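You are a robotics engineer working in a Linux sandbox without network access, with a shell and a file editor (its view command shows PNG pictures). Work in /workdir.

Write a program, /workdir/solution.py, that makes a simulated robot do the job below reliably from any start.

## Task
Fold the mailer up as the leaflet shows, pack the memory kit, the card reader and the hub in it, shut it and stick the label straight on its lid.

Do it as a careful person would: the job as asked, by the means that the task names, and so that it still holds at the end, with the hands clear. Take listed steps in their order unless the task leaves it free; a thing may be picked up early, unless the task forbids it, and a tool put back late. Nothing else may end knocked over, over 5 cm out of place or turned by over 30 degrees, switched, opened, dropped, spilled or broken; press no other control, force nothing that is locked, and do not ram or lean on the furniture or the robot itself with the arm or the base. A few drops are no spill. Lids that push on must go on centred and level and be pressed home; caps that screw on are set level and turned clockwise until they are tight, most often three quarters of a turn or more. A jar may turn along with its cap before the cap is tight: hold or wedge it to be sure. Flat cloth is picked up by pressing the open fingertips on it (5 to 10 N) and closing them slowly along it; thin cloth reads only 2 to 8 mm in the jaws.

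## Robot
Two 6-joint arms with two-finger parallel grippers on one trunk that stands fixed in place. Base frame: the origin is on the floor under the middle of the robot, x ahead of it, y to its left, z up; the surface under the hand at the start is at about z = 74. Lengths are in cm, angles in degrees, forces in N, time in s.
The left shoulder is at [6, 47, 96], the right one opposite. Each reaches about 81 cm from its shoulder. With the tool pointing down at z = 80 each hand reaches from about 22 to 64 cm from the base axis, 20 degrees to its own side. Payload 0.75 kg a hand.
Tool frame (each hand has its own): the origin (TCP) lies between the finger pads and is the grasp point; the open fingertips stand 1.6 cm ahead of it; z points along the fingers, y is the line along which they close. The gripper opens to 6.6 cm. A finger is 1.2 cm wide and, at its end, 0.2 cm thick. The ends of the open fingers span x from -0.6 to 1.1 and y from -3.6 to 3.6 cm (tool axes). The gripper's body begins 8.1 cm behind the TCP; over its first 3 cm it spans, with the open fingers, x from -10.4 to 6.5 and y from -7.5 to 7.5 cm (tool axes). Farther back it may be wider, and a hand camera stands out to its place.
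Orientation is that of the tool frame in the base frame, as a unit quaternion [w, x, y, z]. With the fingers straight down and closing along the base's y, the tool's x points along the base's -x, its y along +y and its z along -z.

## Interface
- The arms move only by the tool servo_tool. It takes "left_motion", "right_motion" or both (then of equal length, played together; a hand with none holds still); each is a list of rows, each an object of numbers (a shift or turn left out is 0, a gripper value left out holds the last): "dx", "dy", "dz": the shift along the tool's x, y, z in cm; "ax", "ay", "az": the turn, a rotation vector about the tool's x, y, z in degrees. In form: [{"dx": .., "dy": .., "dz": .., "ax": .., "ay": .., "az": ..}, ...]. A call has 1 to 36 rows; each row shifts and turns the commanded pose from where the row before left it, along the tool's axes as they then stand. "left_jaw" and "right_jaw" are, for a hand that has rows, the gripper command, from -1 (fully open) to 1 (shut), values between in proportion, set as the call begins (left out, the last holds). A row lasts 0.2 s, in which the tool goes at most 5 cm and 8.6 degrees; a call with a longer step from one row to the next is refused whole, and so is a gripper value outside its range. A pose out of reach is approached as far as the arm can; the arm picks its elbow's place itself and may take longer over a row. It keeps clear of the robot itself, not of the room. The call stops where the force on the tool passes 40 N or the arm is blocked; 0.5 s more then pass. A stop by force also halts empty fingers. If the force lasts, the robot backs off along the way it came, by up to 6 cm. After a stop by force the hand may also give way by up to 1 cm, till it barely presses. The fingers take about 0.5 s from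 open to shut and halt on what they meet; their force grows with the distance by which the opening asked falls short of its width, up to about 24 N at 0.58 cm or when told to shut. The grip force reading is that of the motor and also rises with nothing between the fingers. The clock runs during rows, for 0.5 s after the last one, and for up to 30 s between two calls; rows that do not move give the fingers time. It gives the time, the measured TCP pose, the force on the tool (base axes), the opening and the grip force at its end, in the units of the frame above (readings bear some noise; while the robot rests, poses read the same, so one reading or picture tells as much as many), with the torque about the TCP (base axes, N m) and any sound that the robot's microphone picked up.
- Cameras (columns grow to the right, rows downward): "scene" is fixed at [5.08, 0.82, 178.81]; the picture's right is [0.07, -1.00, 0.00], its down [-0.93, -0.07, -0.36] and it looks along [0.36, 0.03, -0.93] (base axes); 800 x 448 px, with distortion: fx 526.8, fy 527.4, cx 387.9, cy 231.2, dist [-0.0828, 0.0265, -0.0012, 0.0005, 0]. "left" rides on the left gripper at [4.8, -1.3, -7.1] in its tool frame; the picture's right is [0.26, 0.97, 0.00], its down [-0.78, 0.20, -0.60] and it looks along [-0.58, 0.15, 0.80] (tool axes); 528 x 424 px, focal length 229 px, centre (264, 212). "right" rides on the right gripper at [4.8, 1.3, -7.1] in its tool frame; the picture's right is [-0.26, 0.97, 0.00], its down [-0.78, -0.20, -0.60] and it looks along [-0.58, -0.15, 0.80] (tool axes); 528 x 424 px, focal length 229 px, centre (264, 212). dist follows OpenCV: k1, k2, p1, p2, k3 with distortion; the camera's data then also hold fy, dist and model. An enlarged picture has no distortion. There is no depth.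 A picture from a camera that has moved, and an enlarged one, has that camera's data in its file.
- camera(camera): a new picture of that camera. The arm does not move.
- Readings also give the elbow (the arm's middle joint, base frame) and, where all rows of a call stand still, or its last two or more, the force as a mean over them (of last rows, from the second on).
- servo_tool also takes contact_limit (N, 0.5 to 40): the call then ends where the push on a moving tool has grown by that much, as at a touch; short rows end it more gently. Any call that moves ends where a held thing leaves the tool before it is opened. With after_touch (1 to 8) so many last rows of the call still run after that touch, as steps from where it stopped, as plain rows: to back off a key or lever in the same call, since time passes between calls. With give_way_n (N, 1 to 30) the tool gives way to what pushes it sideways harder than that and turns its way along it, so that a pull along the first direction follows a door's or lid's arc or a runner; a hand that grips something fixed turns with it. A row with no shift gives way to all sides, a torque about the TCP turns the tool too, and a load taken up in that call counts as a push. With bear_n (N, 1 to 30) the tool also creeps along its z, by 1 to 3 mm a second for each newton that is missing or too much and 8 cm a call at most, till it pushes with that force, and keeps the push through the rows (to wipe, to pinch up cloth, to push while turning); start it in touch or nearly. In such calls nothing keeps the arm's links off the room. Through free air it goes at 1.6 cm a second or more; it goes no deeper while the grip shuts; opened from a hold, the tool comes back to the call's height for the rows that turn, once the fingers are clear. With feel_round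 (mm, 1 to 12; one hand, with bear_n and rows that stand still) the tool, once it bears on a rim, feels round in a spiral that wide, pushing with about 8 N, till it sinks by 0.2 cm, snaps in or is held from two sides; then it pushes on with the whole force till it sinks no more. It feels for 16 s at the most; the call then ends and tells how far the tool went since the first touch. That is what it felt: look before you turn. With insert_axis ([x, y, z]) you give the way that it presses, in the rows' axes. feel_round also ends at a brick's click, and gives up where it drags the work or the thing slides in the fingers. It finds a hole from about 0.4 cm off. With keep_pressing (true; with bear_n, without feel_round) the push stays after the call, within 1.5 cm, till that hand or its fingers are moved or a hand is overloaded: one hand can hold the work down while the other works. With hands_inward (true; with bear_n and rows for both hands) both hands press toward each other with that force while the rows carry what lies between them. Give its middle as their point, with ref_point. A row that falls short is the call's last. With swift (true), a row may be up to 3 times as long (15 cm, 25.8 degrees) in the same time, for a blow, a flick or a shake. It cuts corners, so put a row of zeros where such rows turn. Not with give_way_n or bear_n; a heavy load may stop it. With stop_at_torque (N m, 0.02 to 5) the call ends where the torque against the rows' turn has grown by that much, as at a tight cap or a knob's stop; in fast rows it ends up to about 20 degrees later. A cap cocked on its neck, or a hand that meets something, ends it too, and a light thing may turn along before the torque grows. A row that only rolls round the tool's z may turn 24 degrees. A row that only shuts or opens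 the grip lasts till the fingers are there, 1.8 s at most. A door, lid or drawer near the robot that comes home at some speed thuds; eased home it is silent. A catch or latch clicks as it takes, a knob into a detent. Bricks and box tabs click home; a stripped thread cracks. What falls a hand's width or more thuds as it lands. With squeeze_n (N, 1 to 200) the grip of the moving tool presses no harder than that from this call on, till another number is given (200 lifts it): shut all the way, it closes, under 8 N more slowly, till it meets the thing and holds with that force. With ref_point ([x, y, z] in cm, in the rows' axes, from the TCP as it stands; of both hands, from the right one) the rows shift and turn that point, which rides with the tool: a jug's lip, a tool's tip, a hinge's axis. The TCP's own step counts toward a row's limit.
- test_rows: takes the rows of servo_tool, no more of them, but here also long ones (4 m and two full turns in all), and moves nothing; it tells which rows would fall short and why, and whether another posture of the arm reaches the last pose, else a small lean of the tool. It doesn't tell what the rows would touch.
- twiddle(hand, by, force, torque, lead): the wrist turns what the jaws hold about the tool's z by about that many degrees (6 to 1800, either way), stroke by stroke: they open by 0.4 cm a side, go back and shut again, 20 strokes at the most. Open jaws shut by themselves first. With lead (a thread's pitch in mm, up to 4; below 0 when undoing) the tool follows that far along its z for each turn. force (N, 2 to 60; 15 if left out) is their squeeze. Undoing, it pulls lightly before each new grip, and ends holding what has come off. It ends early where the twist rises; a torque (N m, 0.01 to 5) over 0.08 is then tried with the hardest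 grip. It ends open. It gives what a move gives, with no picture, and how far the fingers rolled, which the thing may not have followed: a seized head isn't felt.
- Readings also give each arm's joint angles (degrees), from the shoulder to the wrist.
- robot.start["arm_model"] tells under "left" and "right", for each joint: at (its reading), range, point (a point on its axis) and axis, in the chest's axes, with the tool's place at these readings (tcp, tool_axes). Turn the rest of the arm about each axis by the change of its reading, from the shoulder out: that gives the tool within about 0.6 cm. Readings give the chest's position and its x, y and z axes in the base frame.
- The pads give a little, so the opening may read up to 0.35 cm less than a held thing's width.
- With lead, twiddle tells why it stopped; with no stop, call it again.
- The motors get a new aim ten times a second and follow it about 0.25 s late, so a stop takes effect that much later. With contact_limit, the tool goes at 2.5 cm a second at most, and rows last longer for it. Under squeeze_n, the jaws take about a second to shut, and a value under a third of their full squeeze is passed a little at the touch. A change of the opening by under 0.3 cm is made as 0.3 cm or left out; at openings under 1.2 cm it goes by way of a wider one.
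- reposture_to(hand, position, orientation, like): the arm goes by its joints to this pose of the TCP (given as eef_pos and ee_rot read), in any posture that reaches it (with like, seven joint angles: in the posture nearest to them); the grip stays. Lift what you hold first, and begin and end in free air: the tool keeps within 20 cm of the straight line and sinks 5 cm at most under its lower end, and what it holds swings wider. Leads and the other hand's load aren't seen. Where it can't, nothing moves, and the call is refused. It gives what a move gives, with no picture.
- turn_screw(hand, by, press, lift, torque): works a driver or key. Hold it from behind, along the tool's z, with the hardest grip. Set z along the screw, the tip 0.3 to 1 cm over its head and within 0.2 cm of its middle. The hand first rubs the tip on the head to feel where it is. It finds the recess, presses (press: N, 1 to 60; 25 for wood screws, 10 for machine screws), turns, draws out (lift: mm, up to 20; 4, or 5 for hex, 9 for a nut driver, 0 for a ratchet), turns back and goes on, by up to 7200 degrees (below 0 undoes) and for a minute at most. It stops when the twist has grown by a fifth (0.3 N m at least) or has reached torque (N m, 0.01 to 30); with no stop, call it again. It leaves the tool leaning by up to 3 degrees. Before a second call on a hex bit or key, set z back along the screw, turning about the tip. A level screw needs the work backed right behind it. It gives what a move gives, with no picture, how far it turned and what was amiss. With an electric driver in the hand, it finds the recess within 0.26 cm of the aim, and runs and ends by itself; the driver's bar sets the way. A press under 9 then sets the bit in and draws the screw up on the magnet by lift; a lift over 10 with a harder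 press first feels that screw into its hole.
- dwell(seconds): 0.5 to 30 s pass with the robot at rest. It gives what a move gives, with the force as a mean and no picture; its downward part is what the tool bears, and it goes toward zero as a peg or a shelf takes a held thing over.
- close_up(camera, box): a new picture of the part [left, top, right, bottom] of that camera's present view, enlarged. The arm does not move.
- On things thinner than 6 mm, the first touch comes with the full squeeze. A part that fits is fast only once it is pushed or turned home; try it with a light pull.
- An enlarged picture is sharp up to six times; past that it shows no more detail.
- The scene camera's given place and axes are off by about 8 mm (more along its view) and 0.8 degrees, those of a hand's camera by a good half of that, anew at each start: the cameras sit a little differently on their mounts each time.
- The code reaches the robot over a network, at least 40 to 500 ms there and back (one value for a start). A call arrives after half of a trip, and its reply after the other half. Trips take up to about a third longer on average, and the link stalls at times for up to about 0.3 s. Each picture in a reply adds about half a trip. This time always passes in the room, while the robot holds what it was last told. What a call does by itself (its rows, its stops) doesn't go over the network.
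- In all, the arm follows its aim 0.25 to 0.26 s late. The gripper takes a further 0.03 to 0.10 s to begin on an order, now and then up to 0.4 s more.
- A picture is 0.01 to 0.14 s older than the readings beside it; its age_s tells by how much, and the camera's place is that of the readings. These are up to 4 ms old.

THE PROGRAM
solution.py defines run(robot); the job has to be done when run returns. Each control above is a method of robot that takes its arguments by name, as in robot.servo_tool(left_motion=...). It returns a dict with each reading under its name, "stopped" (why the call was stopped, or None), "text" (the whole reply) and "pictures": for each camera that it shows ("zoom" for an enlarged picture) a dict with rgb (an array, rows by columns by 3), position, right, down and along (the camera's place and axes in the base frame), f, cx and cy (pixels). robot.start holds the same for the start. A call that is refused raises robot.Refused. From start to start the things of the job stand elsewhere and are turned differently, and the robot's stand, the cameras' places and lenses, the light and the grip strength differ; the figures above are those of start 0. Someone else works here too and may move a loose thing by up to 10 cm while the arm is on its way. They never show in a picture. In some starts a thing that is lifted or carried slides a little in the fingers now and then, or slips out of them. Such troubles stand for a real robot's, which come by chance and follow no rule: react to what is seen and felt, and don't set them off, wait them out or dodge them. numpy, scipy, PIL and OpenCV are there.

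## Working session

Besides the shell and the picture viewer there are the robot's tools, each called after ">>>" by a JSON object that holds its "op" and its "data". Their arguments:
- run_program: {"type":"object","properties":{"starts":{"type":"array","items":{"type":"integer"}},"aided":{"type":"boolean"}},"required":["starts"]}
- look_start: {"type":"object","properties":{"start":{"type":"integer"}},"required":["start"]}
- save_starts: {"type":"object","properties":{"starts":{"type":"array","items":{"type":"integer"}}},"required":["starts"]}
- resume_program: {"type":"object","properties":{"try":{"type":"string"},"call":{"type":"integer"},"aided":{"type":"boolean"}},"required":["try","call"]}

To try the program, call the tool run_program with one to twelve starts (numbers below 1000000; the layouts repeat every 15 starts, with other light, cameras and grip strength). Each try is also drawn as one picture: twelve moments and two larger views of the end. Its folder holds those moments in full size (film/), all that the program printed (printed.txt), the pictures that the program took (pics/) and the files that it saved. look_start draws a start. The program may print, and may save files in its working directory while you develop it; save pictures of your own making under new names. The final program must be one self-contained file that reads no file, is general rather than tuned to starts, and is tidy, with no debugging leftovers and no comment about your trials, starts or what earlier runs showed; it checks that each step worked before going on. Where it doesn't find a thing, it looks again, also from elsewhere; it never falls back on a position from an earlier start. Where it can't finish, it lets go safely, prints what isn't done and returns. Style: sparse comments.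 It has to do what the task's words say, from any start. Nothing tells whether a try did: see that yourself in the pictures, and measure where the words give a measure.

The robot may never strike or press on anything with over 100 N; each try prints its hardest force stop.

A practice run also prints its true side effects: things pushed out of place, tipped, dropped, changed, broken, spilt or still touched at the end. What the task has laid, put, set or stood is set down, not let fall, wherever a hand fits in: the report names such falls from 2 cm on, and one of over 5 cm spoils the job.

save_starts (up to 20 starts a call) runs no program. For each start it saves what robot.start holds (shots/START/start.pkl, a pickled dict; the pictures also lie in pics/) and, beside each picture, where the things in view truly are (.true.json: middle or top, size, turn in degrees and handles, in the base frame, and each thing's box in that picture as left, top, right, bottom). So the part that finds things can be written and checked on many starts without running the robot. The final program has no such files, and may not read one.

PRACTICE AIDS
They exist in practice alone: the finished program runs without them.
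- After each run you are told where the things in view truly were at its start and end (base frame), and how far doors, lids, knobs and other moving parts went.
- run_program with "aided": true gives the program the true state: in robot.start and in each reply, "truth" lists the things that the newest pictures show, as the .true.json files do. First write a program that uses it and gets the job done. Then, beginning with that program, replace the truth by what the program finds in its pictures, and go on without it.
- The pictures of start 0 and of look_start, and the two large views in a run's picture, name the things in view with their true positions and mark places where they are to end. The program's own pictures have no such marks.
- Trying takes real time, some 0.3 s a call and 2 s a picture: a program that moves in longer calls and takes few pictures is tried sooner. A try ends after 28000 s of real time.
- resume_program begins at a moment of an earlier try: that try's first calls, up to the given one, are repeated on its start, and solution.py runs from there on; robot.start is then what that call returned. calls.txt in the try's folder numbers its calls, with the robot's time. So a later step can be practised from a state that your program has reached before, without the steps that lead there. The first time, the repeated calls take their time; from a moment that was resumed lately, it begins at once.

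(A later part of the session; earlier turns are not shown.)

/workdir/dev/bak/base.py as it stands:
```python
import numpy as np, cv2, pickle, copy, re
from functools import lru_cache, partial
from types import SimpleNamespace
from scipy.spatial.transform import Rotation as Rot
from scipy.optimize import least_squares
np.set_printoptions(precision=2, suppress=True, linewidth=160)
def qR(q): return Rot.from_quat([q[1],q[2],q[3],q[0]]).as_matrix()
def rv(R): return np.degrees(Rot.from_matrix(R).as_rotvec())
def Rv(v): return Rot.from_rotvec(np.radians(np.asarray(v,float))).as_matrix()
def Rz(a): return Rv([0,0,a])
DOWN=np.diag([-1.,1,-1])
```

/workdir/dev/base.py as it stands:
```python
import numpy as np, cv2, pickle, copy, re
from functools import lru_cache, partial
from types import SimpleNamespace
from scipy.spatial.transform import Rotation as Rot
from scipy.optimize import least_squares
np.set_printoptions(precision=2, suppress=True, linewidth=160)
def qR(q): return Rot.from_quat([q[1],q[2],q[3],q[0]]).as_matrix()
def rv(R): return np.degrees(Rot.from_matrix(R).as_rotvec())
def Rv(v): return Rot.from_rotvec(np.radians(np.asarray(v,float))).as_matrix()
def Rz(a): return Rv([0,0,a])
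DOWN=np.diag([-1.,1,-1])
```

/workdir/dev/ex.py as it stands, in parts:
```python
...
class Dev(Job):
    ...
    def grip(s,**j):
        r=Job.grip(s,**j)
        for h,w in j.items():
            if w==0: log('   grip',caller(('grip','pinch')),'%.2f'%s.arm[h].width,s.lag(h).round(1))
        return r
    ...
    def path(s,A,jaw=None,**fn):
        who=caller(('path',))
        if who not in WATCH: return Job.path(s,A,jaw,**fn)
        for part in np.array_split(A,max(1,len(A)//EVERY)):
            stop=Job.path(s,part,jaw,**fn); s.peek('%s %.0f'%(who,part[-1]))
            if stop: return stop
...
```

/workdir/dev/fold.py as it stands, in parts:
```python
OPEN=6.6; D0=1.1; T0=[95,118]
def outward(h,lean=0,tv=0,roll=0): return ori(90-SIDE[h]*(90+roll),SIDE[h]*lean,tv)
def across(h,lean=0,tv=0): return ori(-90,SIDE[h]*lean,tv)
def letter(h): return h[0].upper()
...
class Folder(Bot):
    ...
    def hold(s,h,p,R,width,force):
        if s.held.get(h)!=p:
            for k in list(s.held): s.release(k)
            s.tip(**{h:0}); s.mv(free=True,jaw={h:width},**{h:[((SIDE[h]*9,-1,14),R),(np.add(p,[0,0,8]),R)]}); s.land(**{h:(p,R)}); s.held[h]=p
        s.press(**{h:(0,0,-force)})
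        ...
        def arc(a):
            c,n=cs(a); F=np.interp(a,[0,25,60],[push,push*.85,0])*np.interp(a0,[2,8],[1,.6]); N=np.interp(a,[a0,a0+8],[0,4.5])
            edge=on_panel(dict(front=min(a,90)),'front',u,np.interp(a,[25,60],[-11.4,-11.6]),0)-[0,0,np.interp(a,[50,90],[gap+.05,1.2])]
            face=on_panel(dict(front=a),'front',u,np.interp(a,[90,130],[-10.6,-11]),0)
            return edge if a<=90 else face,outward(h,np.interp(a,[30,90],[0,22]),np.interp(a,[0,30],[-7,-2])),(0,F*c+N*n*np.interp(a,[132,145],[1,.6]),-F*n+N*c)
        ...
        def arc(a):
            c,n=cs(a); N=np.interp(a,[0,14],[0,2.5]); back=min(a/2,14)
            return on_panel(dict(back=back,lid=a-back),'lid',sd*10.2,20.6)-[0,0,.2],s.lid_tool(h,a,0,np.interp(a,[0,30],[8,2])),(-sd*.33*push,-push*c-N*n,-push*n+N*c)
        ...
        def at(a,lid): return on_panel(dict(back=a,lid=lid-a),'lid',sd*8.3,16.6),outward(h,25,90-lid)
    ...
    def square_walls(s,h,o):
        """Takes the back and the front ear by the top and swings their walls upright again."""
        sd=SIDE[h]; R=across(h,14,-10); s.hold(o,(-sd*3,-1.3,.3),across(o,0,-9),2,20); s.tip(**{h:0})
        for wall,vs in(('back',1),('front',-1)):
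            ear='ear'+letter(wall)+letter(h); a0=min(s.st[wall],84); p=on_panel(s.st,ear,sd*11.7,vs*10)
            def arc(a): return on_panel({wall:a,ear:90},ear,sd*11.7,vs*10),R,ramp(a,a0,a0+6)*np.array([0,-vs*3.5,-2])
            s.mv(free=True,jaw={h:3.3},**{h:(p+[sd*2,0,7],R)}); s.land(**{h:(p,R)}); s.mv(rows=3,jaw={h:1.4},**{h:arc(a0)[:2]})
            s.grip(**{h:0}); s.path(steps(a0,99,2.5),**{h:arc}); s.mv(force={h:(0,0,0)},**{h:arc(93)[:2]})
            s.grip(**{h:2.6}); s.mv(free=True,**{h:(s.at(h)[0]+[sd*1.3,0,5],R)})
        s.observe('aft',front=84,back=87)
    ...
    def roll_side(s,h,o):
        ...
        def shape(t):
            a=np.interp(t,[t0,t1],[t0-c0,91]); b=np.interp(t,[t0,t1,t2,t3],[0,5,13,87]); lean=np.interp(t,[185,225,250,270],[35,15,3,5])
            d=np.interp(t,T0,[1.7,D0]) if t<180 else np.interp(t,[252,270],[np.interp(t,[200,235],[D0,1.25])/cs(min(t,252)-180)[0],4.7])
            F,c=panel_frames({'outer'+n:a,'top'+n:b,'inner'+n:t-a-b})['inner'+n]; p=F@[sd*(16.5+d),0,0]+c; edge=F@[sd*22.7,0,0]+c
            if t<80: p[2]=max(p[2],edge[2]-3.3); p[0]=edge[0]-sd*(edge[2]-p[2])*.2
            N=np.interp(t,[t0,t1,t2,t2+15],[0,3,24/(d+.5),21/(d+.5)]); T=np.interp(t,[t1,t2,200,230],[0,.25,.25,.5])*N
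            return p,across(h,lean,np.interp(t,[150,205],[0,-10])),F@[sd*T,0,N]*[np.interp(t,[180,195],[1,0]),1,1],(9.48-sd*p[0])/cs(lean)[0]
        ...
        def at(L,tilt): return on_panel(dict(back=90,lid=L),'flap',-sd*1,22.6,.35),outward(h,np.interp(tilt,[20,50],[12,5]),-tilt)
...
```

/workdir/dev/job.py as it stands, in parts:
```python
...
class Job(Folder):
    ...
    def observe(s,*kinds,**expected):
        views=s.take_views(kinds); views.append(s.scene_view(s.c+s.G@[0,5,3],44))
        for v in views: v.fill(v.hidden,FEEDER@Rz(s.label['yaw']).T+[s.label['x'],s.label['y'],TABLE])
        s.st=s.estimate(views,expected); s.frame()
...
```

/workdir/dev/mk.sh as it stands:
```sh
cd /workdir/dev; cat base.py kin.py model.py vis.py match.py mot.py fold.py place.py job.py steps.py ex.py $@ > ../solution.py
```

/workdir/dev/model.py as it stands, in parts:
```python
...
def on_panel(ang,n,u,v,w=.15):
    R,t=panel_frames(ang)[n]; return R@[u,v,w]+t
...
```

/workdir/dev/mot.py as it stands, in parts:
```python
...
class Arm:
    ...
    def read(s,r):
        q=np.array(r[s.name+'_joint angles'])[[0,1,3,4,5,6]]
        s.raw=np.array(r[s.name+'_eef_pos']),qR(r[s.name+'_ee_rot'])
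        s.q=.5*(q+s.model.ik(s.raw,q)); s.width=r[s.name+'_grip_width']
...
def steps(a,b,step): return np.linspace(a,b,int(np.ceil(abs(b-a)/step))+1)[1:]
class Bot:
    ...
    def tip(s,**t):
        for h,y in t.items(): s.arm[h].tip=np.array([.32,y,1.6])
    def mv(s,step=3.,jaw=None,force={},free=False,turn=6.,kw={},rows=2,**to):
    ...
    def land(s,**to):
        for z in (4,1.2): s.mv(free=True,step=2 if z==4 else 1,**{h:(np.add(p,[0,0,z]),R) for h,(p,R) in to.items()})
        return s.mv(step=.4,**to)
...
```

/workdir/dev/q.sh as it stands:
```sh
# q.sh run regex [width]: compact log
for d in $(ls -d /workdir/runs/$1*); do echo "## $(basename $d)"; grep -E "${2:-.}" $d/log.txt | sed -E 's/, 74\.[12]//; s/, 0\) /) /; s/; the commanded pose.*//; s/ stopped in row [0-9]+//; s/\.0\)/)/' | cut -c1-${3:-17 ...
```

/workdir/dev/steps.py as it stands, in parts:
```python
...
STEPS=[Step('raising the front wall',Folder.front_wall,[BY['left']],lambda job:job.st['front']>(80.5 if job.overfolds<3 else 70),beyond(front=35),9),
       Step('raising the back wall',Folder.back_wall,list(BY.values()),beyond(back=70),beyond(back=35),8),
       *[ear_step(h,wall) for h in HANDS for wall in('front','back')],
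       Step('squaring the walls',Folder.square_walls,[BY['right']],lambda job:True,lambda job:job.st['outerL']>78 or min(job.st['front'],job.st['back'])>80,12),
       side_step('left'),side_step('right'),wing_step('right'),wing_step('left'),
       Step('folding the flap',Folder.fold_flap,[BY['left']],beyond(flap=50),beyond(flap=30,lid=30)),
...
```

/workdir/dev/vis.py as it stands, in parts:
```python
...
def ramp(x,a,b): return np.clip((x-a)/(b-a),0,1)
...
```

```bash
cd /workdir/dev; python - <<'E'
f=open('fold.py').read()
f=f.replace("np.interp(t,T0,[1.7,D0])","np.interp(t,[95,118],[1.7,1.1])").replace("[D0,1.25]","[1.1,1.25]").replace("; D0=1.1; T0=[95,118]","")
f=f.replace("s.hold(o,(-sd*3,-1.3,.3),across(o,0,-9),2,20)","s.hold(o,(-sd*3,-1.3,.3),across(o,0,-9),4,20)")
f=f.replace("p=on_panel(s.st,ear,sd*11.7,vs*10)","p=on_panel(s.st,ear,sd*12.4,vs*9.5)")
f=f.replace("ear,sd*11.7,vs*10),R,ramp(a,a0,a0+6)*np.array([0,-vs*3.5,-2])","ear,sd*12.4,vs*9.5),R,ramp(a,a0,a0+6)*np.array([0,-vs*2.5,-9])")
f=f.replace("s.path(steps(a0,99,2.5),**{h:arc}); s.mv(force={h:(0,0,0)},**{h:arc(93)[:2]})","s.path(steps(a0,97,2.5),**{h:arc}); s.mv(force={h:(0,0,0)},**{h:arc(92)[:2]})")
open('fold.py','w').write(f)
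E
cat > cfg.py <<'E'
ORACLE=False; RESUME=['093_start122']; WATCH=('mv:square_walls','square_walls'); PEEK=('scene',); MORE=2; EVERY=4
ZOOM=lambda s,t:([3,0,4],26)
STEPS[6].kept=lambda job:job.tried.count('squaring the walls')>3
_sq=STEPS[6].move
def _test(s,h,o):
    if s.tried.count('squaring the walls')==3:
        R=across(h,14,-10); s.hold(o,(-3,-1.3,.3),across(o,0,-9),4,20); s.tip(**{h:0})
        for wall,vs in(('back',1),('front',-1)):
            ear='ear'+letter(wall)+letter(h); p=on_panel(s.st,ear,12.4,vs*9.5)
            s.mv(free=True,jaw={h:3.3},**{h:(p+[2,0,7],R)}); s.land(**{h:(p,R)}); s.grip(**{h:0})
            s.path(steps(85,58,3),**{h:lambda a:(on_panel({wall:a,ear:90},ear,12.4,vs*9.5),R,(0,0,1))}); s.path(steps(58,70,3),**{h:lambda a:(on_panel({wall:a,ear:90},ear,12.4,vs*9.5),R,(0,0,0))})
            s.grip(**{h:2.6}); s.mv(free=True,**{h:(s.at(h)[0]+[1.3,0,5],R)})
        s.observe('aft',front=70,back=70)
    else: _sq(s,h,o)
STEPS[6].move=_test
E
sh mk.sh cfg.py
```

```text
(no output)
```

>>> {"op": "resume_program", "data": {"try": "runs/093_start122", "call": 405, "aided": true}}

```text
start 122: the program ran to its end; ended at 904 s after 71 calls; force stops 1, the hardest at 40 N; side effects: none; picture: runs/098_start122/film.png
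truly, at the start (base frame, cm): mailer middle [32.4, 0.1, 74.1], turned -95.0 degrees; memory kit middle [29.2, 39.7, 75.2], turned 102.0 degrees; mailer inside top [32.8, 0.1, 74.3], turned -95.0 degrees; card reader middle [36.6, 41.2, 75.2], turned 102.0 degrees; hub middle [44.1, 42.7, 75.2], turned 102.0 degrees; label middle [35.8, -39.3, 81.5], turned -52.0 degrees; mailer back wall middle [41.1, -0.6, 74.1], turned to -0.0 degrees (shut 90.0, open 0.0); mailer right outer wall middle [31.4, -12.4, 74.1], turned to -0.0 degrees (shut 90.0, open 0.0); mailer right back ear middle [40.0, -11.9, 74.1], turned to 0.0 degrees (shut 90.0, open 0.0); mailer front wall middle [23.8, 0.8, 74.1], turned to 0.0 degrees (shut 90.0, open 0.0); mailer right wall top middle [31.1, -16.0, 74.1], turned to 0.0 degrees (shut 90.0, open 0.0); mailer right front ear middle [23.0, -10.5, 74.1], turned to -0.0 degrees (shut 90.0, open 0.0); order tray middle [36.6, 41.2, 74.4], turned 102.0 degrees; mailer lid middle [49.5, -1.2, 74.1], turned to -0.0 degrees (shut 90.0, open 0.0); mailer right inner wall middle [30.9, -19.5, 74.1], turned to 0.0 degrees (shut 90.0, open 0.0); mailer right lid wing middle [48.7, -11.8, 74.1], turned to 0.0 degrees (shut 90.0, open 0.0)
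truly, at the end (base frame, cm): mailer middle [37.4, -1.6, 74.1], turned -96.0 degrees; memory kit middle [29.2, 39.7, 75.2], turned 102.0 degrees; mailer inside top [37.8, -1.7, 74.3], turned -96.0 degrees; card reader middle [36.6, 41.2, 75.2], turned 102.0 degrees; hub middle [44.1, 42.7, 75.2], turned 102.0 degrees; label middle [35.8, -39.3, 81.5], turned -52.0 degrees; mailer left wall top middle [38.3, 7.3, 80.7], turned to 79.9 degrees (shut 90.0, open 0.0); mailer left lid wing middle [47.3, 8.0, 84.7], turned to -0.8 degrees (shut 90.0, open 0.0); mailer right lid wing middle [45.2, -13.1, 84.8], turned to 0.1 degrees (shut 90.0, open 0.0); mailer right front ear middle [33.3, -10.7, 77.4], turned to 79.0 degrees (shut 90.0, open 0.0); mailer left outer wall middle [38.3, 7.7, 77.4], turned to 89.6 degrees (shut 90.0, open 0.0); mailer left front ear middle [35.1, 7.6, 77.4], turned to 89.5 degrees (shut 90.0, open 0.0); mailer left inner wall middle [38.2, 7.0, 77.6], turned to 99.4 degrees (shut 90.0, open 0.0); mailer left back ear middle [41.4, 7.0, 77.4], turned to 89.5 degrees (shut 90.0, open 0.0); mailer right back ear middle [39.6, -10.9, 77.4], turned to 89.3 degrees (shut 90.0, open 0.0); mailer right wall top middle [35.8, -17.7, 74.2], turned to 0.2 degrees (shut 90.0, open 0.0)
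truly, parts that move: mailer back wall turns from 90 (shut) to 0 (open) degrees: -0 at the start, -0 to 87.5 on the way, 87.5 at the end; mailer right outer wall turns from 90 (shut) to 0 (open) degrees: -0 at the start, -0 to 0.4 on the way, 0.3 at the end; mailer right back ear turns from 90 (shut) to 0 (open) degrees: 0 at the start, 0 to 89.9 on the way, 89.3 at the end; mailer front wall turns from 90 (shut) to 0 (open) degrees: 0 at the start, 0 to 87.5 on the way, 87.5 at the end; mailer right wall top turns from 90 (shut) to 0 (open) degrees: 0 at the start, 0 to 0.2 on the way, 0.2 at the end; mailer right front ear turns from 90 (shut) to 0 (open) degrees: -0 at the start, -0 to 94.7 on the way, 79 at the end; mailer lid turns from 90 (shut) to 0 (open) degrees: -0 at the start, -36.6 to -0 on the way, -36.1 at the end; mailer right inner wall turns from 90 (shut) to 0 (open) degrees: 0 at the start, 0 to 0 on the way, 0 at the end
```

```bash
cd /workdir/dev; sh q.sh 098 '.' 250 | sed -E 's/\| l\[[^]]*\]\[[^]]*\]\[[^]]*\]/|/; s/  +/ /g; s/square_walls/sq/'
```

```text
## 098_start122
resume 093_start122 14 1.6
== 14 [6] squaring the walls call 405 t754
 grip _test 0.42 [-0. -0.2 -0.2]
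 grip _test 0.46 [-0.1 -0. 0. ]
 _test t820 (37.3, -1.6, -96) d(0.2 0.1 0.0) front=83 back=83 earFR=95(89) outerL=32 earFL=92(80)
== 15 [7] locking the left side wall call 434 t820
 grip roll_side 1.59 [ 0.5 -0. 0.9]
 !! 456 roll_side heard: click, click
 !! 458 roll_side (right hand): the force on the tool passed its limit at 40 N 
 roll_side t896 (37.4, -1.6, -96) d(0.2 0.0 0.2) front=(88) back=(88) earFR=79(83) outerL=90 topL=80(93) innerL=99 earFL=90 earBL=90
STUCK more
```

```bash
cd /workdir/dev; cat > cfg.py <<'E'
ORACLE=False; RESUME=['093_start122']; WATCH=('square_walls',); PEEK=('scene',); MORE=1; EVERY=3
ZOOM=lambda s,t:([3,0,4],26)
STEPS[6].kept=lambda job:job.tried.count('squaring the walls')>3
E
sh mk.sh cfg.py
```

```text
(no output)
```

>>> {"op": "resume_program", "data": {"try": "runs/093_start122", "call": 405, "aided": true}}

```text
start 122: the program ran to its end; ended at 827 s after 37 calls; force stops 0; side effects: post mailer is still touched; picture: runs/099_start122/film.png
truly, at the start (base frame, cm): mailer middle [32.4, 0.1, 74.1], turned -95.0 degrees; memory kit middle [29.2, 39.7, 75.2], turned 102.0 degrees; mailer inside top [32.8, 0.1, 74.3], turned -95.0 degrees; card reader middle [36.6, 41.2, 75.2], turned 102.0 degrees; hub middle [44.1, 42.7, 75.2], turned 102.0 degrees; label middle [35.8, -39.3, 81.5], turned -52.0 degrees; mailer back wall middle [41.1, -0.6, 74.1], turned to -0.0 degrees (shut 90.0, open 0.0); mailer right outer wall middle [31.4, -12.4, 74.1], turned to -0.0 degrees (shut 90.0, open 0.0); mailer right back ear middle [40.0, -11.9, 74.1], turned to 0.0 degrees (shut 90.0, open 0.0); mailer front wall middle [23.8, 0.8, 74.1], turned to 0.0 degrees (shut 90.0, open 0.0); mailer right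 wall top middle [31.1, -16.0, 74.1], turned to 0.0 degrees (shut 90.0, open 0.0); mailer right front ear middle [23.0, -10.5, 74.1], turned to -0.0 degrees (shut 90.0, open 0.0); order tray middle [36.6, 41.2, 74.4], turned 102.0 degrees; mailer lid middle [49.5, -1.2, 74.1], turned to -0.0 degrees (shut 90.0, open 0.0); mailer right inner wall middle [30.9, -19.5, 74.1], turned to 0.0 degrees (shut 90.0, open 0.0); mailer right lid wing middle [48.7, -11.8, 74.1], turned to 0.0 degrees (shut 90.0, open 0.0)
truly, at the end (base frame, cm): mailer middle [38.0, -1.3, 74.1], turned -94.0 degrees; memory kit middle [29.2, 39.7, 75.2], turned 102.0 degrees; mailer inside top [38.4, -1.3, 74.3], turned -94.0 degrees; card reader middle [36.6, 41.2, 75.2], turned 102.0 degrees; hub middle [44.1, 42.7, 75.2], turned 102.0 degrees; label middle [35.8, -39.3, 81.5], turned -52.0 degrees; mailer front wall middle [32.4, -0.8, 77.4], turned to 85.2 degrees (shut 90.0, open 0.0); mailer left front ear middle [35.4, 7.9, 77.4], turned to 92.1 degrees (shut 90.0, open 0.0); mailer left back ear middle [41.7, 7.5, 77.3], turned to 90.2 degrees (shut 90.0, open 0.0); mailer back wall middle [43.4, -1.7, 77.4], turned to 90.0 degrees (shut 90.0, open 0.0); mailer left outer wall middle [38.9, 10.8, 75.9], turned to 32.9 degrees (shut 90.0, open 0.0); mailer right lid wing middle [45.7, -12.5, 84.9], turned to 0.1 degrees (shut 90.0, open 0.0); mailer left wall top middle [39.2, 13.8, 77.9], turned to 1.3 degrees (shut 90.0, open 0.0); mailer right front ear middle [34.1, -9.9, 77.4], turned to 93.1 degrees (shut 90.0, open 0.0); mailer right back ear middle [40.3, -10.5, 77.3], turned to 88.8 degrees (shut 90.0, open 0.0); mailer lid middle [46.5, -1.9, 84.9], turned to -36.6 degrees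 (shut 90.0, open 0.0)
truly, parts that move: mailer back wall turns from 90 (shut) to 0 (open) degrees: -0 at the start, -0 to 90.4 on the way, 90 at the end; mailer right outer wall turns from 90 (shut) to 0 (open) degrees: -0 at the start, -0 to 0.1 on the way, 0 at the end; mailer right back ear turns from 90 (shut) to 0 (open) degrees: 0 at the start, 0 to 90.1 on the way, 88.8 at the end; mailer front wall turns from 90 (shut) to 0 (open) degrees: 0 at the start, 0 to 92.6 on the way, 85.2 at the end; mailer right wall top turns from 90 (shut) to 0 (open) degrees: 0 at the start, 0 to 0.2 on the way, 0.2 at the end; mailer right front ear turns from 90 (shut) to 0 (open) degrees: -0 at the start, -0 to 94.8 on the way, 93.1 at the end; mailer lid turns from 90 (shut) to 0 (open) degrees: -0 at the start, -36.6 to -0 on the way, -36.6 at the end; mailer right inner wall turns from 90 (shut) to 0 (open) degrees: 0 at the start, 0 to 0 on the way, 0 at the end
```

```bash
cd /workdir/dev; sh q.sh 099 '.' 250 | sed -E 's/\| l\[[^]]*\]\[[^]]*\]\[[^]]*\]/|/; s/  +/ /g; s/square_walls/sq/'; cat > cfg.py <<'E'
ORACLE=False; RESUME=['093_start128']; WATCH=('bring_lid','mv:step_aside'); PEEK=('scene',); MORE=1; EVERY=3
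ZOOM=lambda s,t:([0,0,7],30)
E
sh mk.sh cfg.py
```

```text
## 099_start122
resume 093_start122 14 1.6
== 14 [6] squaring the walls call 405 t754
 grip sq 0.42 [ 0. -0.4 -0.3]
 . sq 90 (38.1, -1.2, -94) back=86 outerL=33 | r[9. 1.9 4.1][-0. -0.1 -0.1][-3 6 12]
 . sq 97 (38.1, -1.2, -94) back=90 | r[8.9 1.5 3.9][-0.1 0. 0.1][-1 4 13]
 grip sq 0.48 [-0.2 -0.1 -0.2]
 . sq 90 (38.0, -1.3, -94) front=88 earFR=94 | r[ 8.7 -2.3 4.2][-0.3 -0.3 0. ][ 4 -6 14]
 . sq 97 (38.0, -1.3, -94) front=93 | r[ 8.7 -1.9 3.9][-0.3 -0.4 0.1][ 7 -10 15]
 sq t825 (38.0, -1.3, -94) d(0.2 0.2 -0.6) front=85 back=90 earFL=92(80)
STUCK more
```

>>> {"op": "resume_program", "data": {"try": "runs/093_start128", "call": 623, "aided": true}}

```text
start 128: the program ran to its end; ended at 1027 s after 50 calls; force stops 1, the hardest at 40 N; side effects: none; picture: runs/100_start128/film.png
truly, at the start (base frame, cm): mailer middle [37.3, -8.7, 74.1], turned -109.0 degrees; memory kit middle [52.2, 21.3, 75.2], turned 172.0 degrees; mailer inside top [37.7, -8.9, 74.3], turned -109.0 degrees; card reader middle [53.2, 28.8, 75.2], turned 172.0 degrees; hub middle [54.2, 36.3, 75.2], turned 172.0 degrees; label middle [42.3, -41.3, 81.5], turned -69.0 degrees; mailer front wall middle [29.1, -6.0, 74.1], turned to 0.0 degrees (shut 90.0, open 0.0); mailer right outer wall middle [33.3, -20.7, 74.1], turned to -0.0 degrees (shut 90.0, open 0.0); mailer right front ear middle [25.6, -16.8, 74.1], turned to -0.0 degrees (shut 90.0, open 0.0); mailer back wall middle [45.5, -11.5, 74.1], turned to -0.0 degrees (shut 90.0, open 0.0); mailer right wall top middle [32.1, -24.1, 74.1], turned to 0.0 degrees (shut 90.0, open 0.0); mailer right back ear middle [41.7, -22.2, 74.1], turned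 to 0.0 degrees (shut 90.0, open 0.0); mailer right inner wall middle [31.0, -27.4, 74.1], turned to 0.0 degrees (shut 90.0, open 0.0); mailer left front ear middle [32.8, 4.8, 74.1], turned to -0.0 degrees (shut 90.0, open 0.0); mailer left outer wall middle [41.3, 3.2, 74.1], turned to -0.0 degrees (shut 90.0, open 0.0); mailer left back ear middle [49.0, -0.6, 74.1], turned to 0.0 degrees (shut 90.0, open 0.0)
truly, at the end (base frame, cm): mailer middle [34.4, 6.5, 74.1], turned -87.0 degrees; memory kit middle [34.5, 6.1, 75.1], turned 93.0 degrees; card reader middle [34.6, 6.6, 76.7], turned 94.0 degrees; hub middle [34.3, 6.3, 78.3], turned 92.0 degrees; label middle [42.3, -41.3, 81.5], turned -69.0 degrees; mailer left lid wing middle [34.5, 14.7, 83.8], turned to 89.0 degrees (shut 90.0, open 0.0); mailer right lid wing middle [35.3, -1.9, 83.8], turned to 86.2 degrees (shut 90.0, open 0.0); mailer left wall top middle [34.0, 15.5, 80.6], turned to 93.4 degrees (shut 90.0, open 0.0); mailer right wall top middle [34.9, -2.5, 80.6], turned to 93.2 degrees (shut 90.0, open 0.0); mailer left outer wall middle [34.0, 15.8, 77.4], turned to 89.6 degrees (shut 90.0, open 0.0); mailer right outer wall middle [34.9, -2.9, 77.4], turned to 89.6 degrees (shut 90.0, open 0.0); mailer tuck flap middle [31.3, 6.3, 89.1], turned to 66.7 degrees (shut 90.0, open 0.0); mailer lid middle [36.9, 6.6, 85.1], turned to 31.0 degrees (shut 90.0, open 0.0); mailer front wall middle [29.0, 6.2, 77.4], turned to 89.4 degrees (shut 90.0, open 0.0); mailer back wall middle [39.8, 6.7, 77.4], turned to 91.2 degrees (shut 90.0, open 0.0); order tray middle [53.2, 28.8, 74.4], turned 172.0 degrees
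truly, parts that move: mailer front wall turns from 90 (shut) to 0 (open) degrees: 0 at the start, 0 to 144 on the way, 89.4 at the end; mailer right outer wall turns from 90 (shut) to 0 (open) degrees: -0 at the start, -0 to 90.4 on the way, 89.6 at the end; mailer right front ear turns from 90 (shut) to 0 (open) degrees: -0 at the start, -20.7 to 166.5 on the way, 89.5 at the end; mailer back wall turns from 90 (shut) to 0 (open) degrees: -0 at the start, -0 to 115.1 on the way, 91.2 at the end; mailer right wall top turns from 90 (shut) to 0 (open) degrees: 0 at the start, -0.5 to 98.4 on the way, 93.2 at the end; mailer right back ear turns from 90 (shut) to 0 (open) degrees: 0 at the start, -78.8 to 160 on the way, 89.5 at the end; mailer right inner wall turns from 90 (shut) to 0 (open) degrees: 0 at the start, -0.2 to 115.2 on the way, 86.1 at the end; mailer left front ear turns from 90 (shut) to 0 (open) degrees: -0 at the start, -20.7 to 172 on the way, 89.5 at the end
```

```bash
cd /workdir/dev; sh q.sh 100 '.' 250 | sed -E 's/  +/ /g; s/bring_lid/bl/'
```

```text
## 100_start128
resume 093_start128 22 1.1
== 22 [15] shutting the lid call 623 t968
 seat right other width 6.59 lag [ 0.1 -0.24 0.03]
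 . bl -33 (34.8, 6.4, -88) lid=-30 topR=95 innerR=86 | l[-0.1 12.4 12.7][-0.1 0.1 -0.2][ 9 11 0] r[ 8.7 -2. 7.1][-0.1 -0. 0. ][ 5 -4 20]
 . bl -17 (34.8, 6.4, -88) lid=-15 | l[-0.2 9.8 13.7][-0.2 0.1 -0.4][ 7 10 -1] r[ 8.7 -2. 7.1][-0.1 -0. 0. ][ 5 -6 22]
 . bl -5 (34.8, 6.4, -88) lid=-3 | l[-0.1 7.5 14. ][-0.1 -0.1 -0.5][ 7 10 0] r[ 8.6 -2. 7.1][-0.1 0. 0. ][ 5 -4 24]
 . bl 7 (34.8, 6.4, -88) lid=9 | l[-0. 5.2 14.1][-0. -0.3 -0.5][ 8 10 -1] r[ 8.6 -2. 7.1][-0.1 0. 0. ][ 5 -4 24]
 . bl 18 (34.8, 6.4, -88) lid=21 | l[ 0. 3.1 13.6][ 0. -0.3 -0.5][ 7 8 -2] r[ 8.6 -2. 7.1][-0.1 0. 0. ][ 6 -5 25]
 . bl 30 (34.8, 6.4, -88) lid=30 | l[-0.2 1.8 13.1][-0.2 0. -0.3][-2 0 2] r[ 8.6 -1.9 7.1][-0.1 0.1 0. ][ 2 -2 20]
 . bl 42 (34.8, 6.4, -88) lid=39 | l[-0.2 1. 12.4][-0.2 0.5 -0.1][-8 -4 2] r[ 8.6 -1.9 7.1][-0.1 0.1 0. ][ 3 -1 20]
 . step_aside (34.8, 6.5, -88) | l[-0.2 0.9 12.3][-0.2 0.5 -0.2][-7 -3 1] r[ 8.5 -1.9 7.2][-0.2 0.1 0.2][-1 2 3]
 . step_aside (34.6, 6.4, -87) | l[-0.1 0.9 12.3][-0.1 0.5 -0.2][-5 -4 0] r[14.7 -2.1 8.1][-0. -0.1 0. ][-5 4 -4]
 . bl 51 (34.6, 6.4, -87) lid=47 | l[-0.2 0.1 11.6][-0.2 0.5 -0.1][4 4 2] r[14.8 -2.2 8. ][ 0. -0.2 -0. ][-6 5 -4]
 . bl 60 (34.5, 6.5, -87) lid=57 | l[-0.2 -0.7 10.6][-0.2 0.4 -0.1][4 4 2] r[14.8 -2.2 8.1][ 0. -0.2 0. ][-3 5 -6]
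 . bl 68 (34.5, 6.5, -87) lid=66 | l[-0.2 -1.3 9.6][-0.2 0.4 -0. ][2 3 4] r[14.8 -2.2 8.1][ 0. -0.2 0. ][-4 3 -4]
 . bl 77 (34.5, 6.5, -87) lid=76 | l[-0.2 -1.7 8.5][-0.2 0.4 0. ][0 2 4] r[14.8 -2.2 8. ][ 0.1 -0.2 -0. ][-4 4 -5]
 . bl 54 (34.4, 6.5, -87) lid=49 | l[-0. -0.3 11.3][-0. 0.4 0.1][ 1 0 -3] r[14.8 -2.2 8. ][ 0.1 -0.2 -0. ][-3 3 -5]
 . bl 32 (34.4, 6.5, -87) lid=31 | l[ 0. 1.7 13.2][ 0. 0.2 -0.1][ 8 6 -2] r[14.8 -2.2 8.1][ 0.1 -0.2 0. ][-3 3 -4]
 . bl 15 (34.4, 6.5, -87) | l[ 0.1 4.1 14.5][0.1 0.1 0.2][-6 -7 -1] r[14.8 -2.2 8.1][ 0.1 -0.2 0. ][-4 3 -3]
 bl t1022 (34.4, 6.5, -87) d(-0.0 -0.0 -0.5) lid=(30) topR=93(72) innerL=86(96)
STUCK more
```

```bash
cd /workdir/dev; ls; wc -l *.py; cat cfg.py; cat mk.sh
```

```text
bak
base.py
c1.py
c2.py
c3.py
c4.py
c5.py
cfg.py
data.py
dbg.py
dry.py
e1.py
e10.py
e11.py
e12.py
e13.py
e14.py
e15.py
e16.py
e17.py
e18.py
e19.py
e2.py
e20.py
e21.py
e22.py
e23.py
e3.py
e4.py
e5.py
e6.py
e7.py
e8.py
e9.py
ex.py
ex_066.py
fold.py
job.py
job_042.py
job_066.py
kin.py
l.sh
last.sh
lay.py
lay2.py
lf.sh
load.py
ls.sh
main.py
match.py
mk.sh
model.py
model_066.py
mont.py
mot.py
mot_066.py
place.py
plan.py
q.sh
rect.py
s.sh
steps.py
tplan.py
tslab.py
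tv.sh
tvis.py
v1.py
v2.py
v3.py
v4.py
v5.py
v6.py
v7.py
v8.py
vis.py
vis_066.py
w.sh
    11 base.py
     9 c1.py
     8 c2.py
    14 c3.py
    15 c4.py
    10 c5.py
     2 cfg.py
    36 data.py
    12 dbg.py
    47 dry.py
    31 e1.py
    18 e10.py
    11 e11.py
     3 e12.py
     7 e13.py
     8 e14.py
     8 e15.py
     9 e16.py
     7 e17.py
     7 e18.py
     3 e19.py
    19 e2.py
     3 e20.py
     9 e21.py
     5 e22.py
    13 e23.py
    13 e3.py
    14 e4.py
    18 e5.py
    24 e6.py
     2 e7.py
    26 e8.py
    26 e9.py
   126 ex.py
    61 ex_066.py
   259 fold.py
   223 job.py
   176 job_042.py
   237 job_066.py
    37 kin.py
    24 lay.py
     8 lay2.py
     3 load.py
     7 main.py
    29 match.py
    43 model.py
    49 model_066.py
    13 mont.py
   110 mot.py
   112 mot_066.py
    44 place.py
    24 plan.py
    10 rect.py
    25 steps.py
    16 tplan.py
    14 tslab.py
    15 tvis.py
     8 v1.py
    17 v2.py
     7 v3.py
     7 v4.py
    25 v5.py
     7 v6.py
    19 v7.py
    10 v8.py
   208 vis.py
   130 vis_066.py
  2551 total
ORACLE=False; RESUME=['093_start128']; WATCH=('bring_lid','mv:step_aside'); PEEK=('scene',); MORE=1; EVERY=3
ZOOM=lambda s,t:([0,0,7],30)
cd /workdir/dev; cat base.py kin.py model.py vis.py match.py mot.py fold.py place.py job.py steps.py ex.py $@ > ../solution.py
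```

```bash
cd /workdir/dev; cat steps.py main.py ex.py
```

```text
class Step:
    """A move, the hands that may make it, and tests of whether it has worked and whether that still holds later on."""
    def __init__(s,name,move,hands,done,kept=None,tries=5,rehearsed=None,move_cost=.5):
        s.name=name; s.move=move; s.hands=hands; s.done=done; s.kept=kept or done; s.tries=tries; s.rehearsed=rehearsed or move; s.move_cost=move_cost
def beyond(**limits): return lambda job:any(job.st[k]>v for k,v in limits.items())
def ear_step(h,wall):
    ear='ear'+letter(wall)+letter(h)
    return Step(f'folding the {h} {wall} ear in',partial(Folder.fold_ear,wall=wall),[BY[h]],beyond(**{ear:70}),beyond(**{ear:50,'outer'+letter(h):22}),6)
def side_step(h):
    up=beyond(**{'outer'+letter(h):78})
    return Step(f'locking the {h} side wall',Folder.side_wall,[BY[h]],lambda job:up(job) and job.tabs[h]>1,up,9)
def wing_step(h):
    wing='wing'+letter(h)
    return Step(f'folding the {h} wing',Folder.fold_wing,[BY[h]],beyond(**{wing:78}),beyond(**{wing:60,'lid':30}))
def pack_step(name):
    return Step(f'packing the {name}',partial(Job.pack,name=name),[BY['left']],lambda job:name in job.packed,tries=6,rehearsed=Rehearsal.pack)
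STEPS=[Step('raising the front wall',Folder.front_wall,[BY['left']],lambda job:job.st['front']>(80.5 if job.overfolds<3 else 70),beyond(front=35),9),
       Step('raising the back wall',Folder.back_wall,list(BY.values()),beyond(back=70),beyond(back=35),8),
       *[ear_step(h,wall) for h in HANDS for wall in('front','back')],
       Step('squaring the walls',Folder.square_walls,[BY['right']],lambda job:True,lambda job:job.st['outerL']>78 or min(job.st['front'],job.st['back'])>80,12),
       side_step('left'),side_step('right'),wing_step('right'),wing_step('left'),
       Step('folding the flap',Folder.fold_flap,[BY['left']],beyond(flap=50),beyond(flap=30,lid=30)),
       *map(pack_step,ITEMS),
       Step('shutting the lid',Folder.shut,[BY['left']],beyond(lid=78),beyond(lid=72),8),
       Step('sticking the label on',Job.stick_label,[BY['right']],lambda job:job.labelled,tries=3,rehearsed=Folder.lay_label,move_cost=3)]
def run(robot):
    job=Job(robot)
    try: job.work()
    except Exception as trouble:
        print(f'Stopped: {trouble}.'); print('Not done:',', '.join(step.name for step in job.undone()))
        try: job.let_go()
        except robot.Refused as refusal: print(f'The hands could not be taken away: {refusal}')
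import glob,sys,traceback
ORACLE=False; RESUME=None; UNTIL=None; WATCH=(); MORE=None; EVERY=6; ZOOM=None; PEEK=()
_lf=open('log.txt','w'); _df=open('data.pkl','wb')
def log(*a): print(*a,file=_lf); _lf.flush()
def dump(*a): pickle.dump(a,_df); _df.flush()
SHORT={'front wall':'front','back wall':'back','lid':'lid','tuck flap':'flap'}
for _s,_n in(('left','L'),('right','R')):
    SHORT.update({_s+' outer wall':'outer'+_n,_s+' wall top':'top'+_n,_s+' inner wall':'inner'+_n,_s+' front ear':'earF'+_n,_s+' back ear':'earB'+_n,_s+' lid wing':'wing'+_n})
def caller(skip=('play','mv','_mv','path','press','grip','land','f','hand_view','scene_view','fit','take_views','unhold')):
    f=sys._getframe(1)
    while f.f_code.co_name in skip or f.f_code.co_name[0]=='<': f=f.f_back
    return f.f_code.co_name
class Proxy:
    def __init__(s,robot): s.robot=robot; s.start=robot.start; s.n=0; s.truth=[]; s.Refused=robot.Refused; s.ang=dict.fromkeys(HINGES,0.); s.seen=set(); s.things={}
    def __getattr__(s,name):
        def f(**k):
            r=getattr(s.robot,name)(**k); s.n+=1
            if r.get('pictures'):
                s.truth=r.get('truth') or []; new={SHORT[t['name'][7:]]:t['now'] for t in s.truth if 'now' in t and t['name'][7:] in SHORT}; s.ang.update(new); s.seen|=set(new)
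                s.things.update({t['name']:t for t in s.truth if 'now' not in t}); s.seen|={t['name'] for t in s.truth}
            if name=='servo_tool' or 'heard' in r['text']:
                extra=[re.sub(r'\(the readings are from.*','',l) for l in r['text'].split('\n') if not re.match(r'(time|left_|right_|chest|left joints|right joints|truth|stops so far)',l)]
                if extra: log('  !!',s.n,caller(),' '.join(extra)[:170])
            return r
        return f
def fmt(d): return ' '.join('%s=%.*f'%(k,1 if k in('x','y','z','yaw') else 0,v) for k,v in d.items())
def brief(t): return t and (*t['centre'],t['yaw'],t['tilt'])
_fit=Shape.fit
def _slab_fit(s,views,st,*a):
    out=_fit(s,views,st,*a); name={id(v):k for k,v in{**ITEMS,'label':LABEL,'order tray':TRAY}.items()}[id(s)]
    log('   fit',caller(('_slab_fit',)),name,fmt(out[0]),'%d %.2f'%(out[1]['hits'],out[1]['share']),'true',brief(JOB.robot.things.get(name)))
    dump('slab',name,caller(('_slab_fit',)),[v.n for v in views],st,JOB.robot.things.get(name)); return out
Slab.fit=_slab_fit
class Dev(Job):
    last={}
    def keep(s,v):
        v.n=s.robot.n; dump('view',v.n,caller(('keep','hand_view','scene_view')),{**v.pic,'rgb':cv2.imencode('.png',v.pic['rgb'])[1]},v.pos0,v.R0,v.pivot,v.fix.copy(),v.sd,getattr(v,'q',None)); return v
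    def hand_view(s,h,*a,**k): v=Job.hand_view(s,h,*a,**k); v.hand=h; v.pic['cam']=h; return s.keep(v)
    def scene_view(s,*a,**k): return s.keep(Job.scene_view(s,*a,**k))
    def observe(s,*kinds,**expected): s.robot.seen=set(); s.why=caller(('observe',)); Job.observe(s,*kinds,**expected)
    def estimate(s,views,expected):
        P=s.robot; st=Job.estimate(s,views,expected); m=P.things.get('mailer')
        if not m: log(' ',s.why,fmt({k:v for k,v in st.items() if k in expected or k not in HINGES})); dump('obs',s.why,[v.n for v in views],dict(s.st),expected,None,None); return st
        for n in expected:
            c=s.c+s.G@on_panel(st,n,*np.mean(PANELS[n][3],0))
            if n not in P.seen and n[:3]!='top': Job.scene_view(s,c,9)
            for h in HANDS:
                if n not in P.seen and n[:3]!='top' and h not in s.held:
                    v=[v for v in views if getattr(v,'hand',0)==h][-1]; x,y=v.project(c)
                    if 0<x<528 and 0<y<424: x=int(np.clip(x,45,483)); y=int(np.clip(y,36,388)); P.close_up(camera=h,box=[x-45,y-36,x+45,y+36])
        if 'mailer' not in P.seen: Job.scene_view(s,s.c,14)
        m=P.things['mailer']; true={**P.ang,'x':m['centre'][0],'y':m['centre'][1],'yaw':m['yaw']}
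        dump('obs',s.why,[v.n for v in views],dict(s.st),expected,true,set(P.seen))
        log(' ',s.why,'t%d'%s.r['time'],brief(m),'d(%.1f %.1f %.1f)'%tuple(st[k]-true[k] for k in('x','y','yaw')),
            *[('%s=%.0f%s'%(k,true[k],'(%.0f)'%st[k] if abs(st[k]-true[k])>3 else '') if k in P.seen else '%s=(%.0f)'%(k,st[k])) for k in HINGES if k in expected or abs(true[k]-s.last.get(k,0))>3 or k in P.seen and abs(st[k]-true[k])>8 or abs(st[k]-s.st[k])>10])
        s.last=true
        if ORACLE:
            st.update({k:true[k] for k in HINGES if k in P.seen})
            if max(abs(st['x']-true['x']),abs(st['y']-true['y']),abs(st['yaw']-true['yaw'])/4)>.6: st.update({k:true[k] for k in('x','y','yaw')})
        return st
    def calibrate(s):
        ok=Job.calibrate(s); log('calibrate',ok,fmt({k:s.st[k] for k in('x','y','yaw')}),brief(s.robot.things.get('mailer')),s.scene_fix); dump('cal',{h:a.fix for h,a in s.arm.items()}); return ok
    def bear_down(s,*a):
        r=Job.bear_down(s,*a); log('   bear %.0f'%r,s.at(a[0],True)[0].round(1),s.lag(a[0]).round(1),np.round(s.r[a[0]+'_force']))
        if 'bear' in WATCH: s.peek('bear')
        return r
    def seat(s,h,*a,**k): log('   seat',h,'other width %.2f'%s.arm[BY[h][1]].width,'lag',s.lag(BY[h][1])); return Job.seat(s,h,*a,**k)
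    def grip(s,**j):
        r=Job.grip(s,**j)
        for h,w in j.items():
            if w==0: log('   grip',caller(('grip','pinch')),'%.2f'%s.arm[h].width,s.lag(h).round(1))
        return r
    def feel(s,h,p,R):
        z=s.arm[h].fix[14]; Job.feel(s,h,p,R); log('   feel %s %.2f'%(h,z-s.arm[h].fix[14]))
    def route(s,goal): r=Job.route(s,goal); log('   move',fmt(r[0]),'>',fmt(goal)); return r
    def position(s,step):
        i=STEPS.index(step)
        if UNTIL is not None and i>=UNTIL: raise Stuck('until')
        s.count=getattr(s,'count',0)+1
        if MORE and s.count>s.first+(MORE(s) if callable(MORE) else MORE): raise Stuck('more')
        s.save('%d'%s.count); log('== %d [%d] %s call %d t%d'%(s.count,i,step.name,s.robot.n,s.r['time']))
        return Job.position(s,step)
    def save(s,tag):
        d={k:v for k,v in s.__dict__.items() if k not in('robot','arm','r','ways','costs')}; d['tried']=s.tried[:-1]
        arms={h:{k:(v.__dict__ if isinstance(v,Chain) else v) for k,v in a.__dict__.items()} for h,a in s.arm.items()}
        dump('state',tag,d,arms,{k:getattr(s.robot,k) for k in('n','ang','things')},{k:v for k,v in s.r.items() if k!='pictures'},0)
    def peek(s,tag,size=30):
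        s.robot.seen=set(); P=s.robot; c,size=ZOOM(s,tag) if ZOOM else ([0,2,4],size)
        for h in PEEK or ('scene',): Job.scene_view(s,s.c+s.G@c,size) if h=='scene' else Job.hand_view(s,h)
        log('    .',tag,brief(P.things.get('mailer')),*['%s=%.0f'%(k,P.ang[k]) for k in HINGES if abs(P.ang[k]-s.last.get(k,0))>2],'|',*[h[0]+str(s.at(h,True)[0].round(1))+str(s.lag(h).round(1))+str((s.G.T@s.r[h+'_force']).round().astype(int)) for h in HANDS]); s.last=dict(P.ang)
    def path(s,A,jaw=None,**fn):
        who=caller(('path',))
        if who not in WATCH: return Job.path(s,A,jaw,**fn)
        for part in np.array_split(A,max(1,len(A)//EVERY)):
            stop=Job.path(s,part,jaw,**fn); s.peek('%s %.0f'%(who,part[-1]))
            if stop: return stop
def records(path):
    f=open(path,'rb')
    while True:
        try: yield pickle.load(f)
        except EOFError: return
def begin(robot):
    global JOB
    robot=Proxy(robot)
    if not RESUME: JOB=Dev(robot); return JOB
    S=robot.start; far=lambda x:abs(x[5]['time']-S['time'])/20+sum(np.abs(np.subtract(x[5][h+'_joint angles'],S[h+'_joint angles'])).sum() for h in HANDS)
    x=min(({0:n,**dict(enumerate(x[1:],1))} for n in RESUME for x in records(glob.glob('/workdir/runs/%s*/data.pkl'%n)[0]) if x[0]=='state'),key=far); log('resume',x[0],x[1],'%.1f'%far(x))
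    _,_,d,arms,p,r,i=x.values()
    JOB=j=Dev.__new__(Dev); j.__dict__=d; robot.__dict__.update(p); j.robot=robot; j.r=r; j.arm={}; j.count=j.first=d.get('count',1)-1
    for h,a in arms.items():
        j.arm[h]=A=Arm.__new__(Arm); A.__dict__=a
        for k in('model','chain'): c=Chain.__new__(Chain); c.__dict__=a[k]; a[k]=c
    return j
def run(robot):
    j=begin(robot)
    try:
        if RESUME: j.plan(); j.carry_on()
        else: j.work()
        log('DONE t%d'%j.r['time'])
    except Stuck as e: log('STUCK',e)
    except Exception: log('ERROR',traceback.format_exc())
def _mv(s,*a,**k):
    r=Job.mv(s,*a,**k); who=caller(('mv','_mv','press','grip','land'))
    if 'mv:'+who in WATCH: s.peek(who)
    return r
Dev.mv=_mv
```

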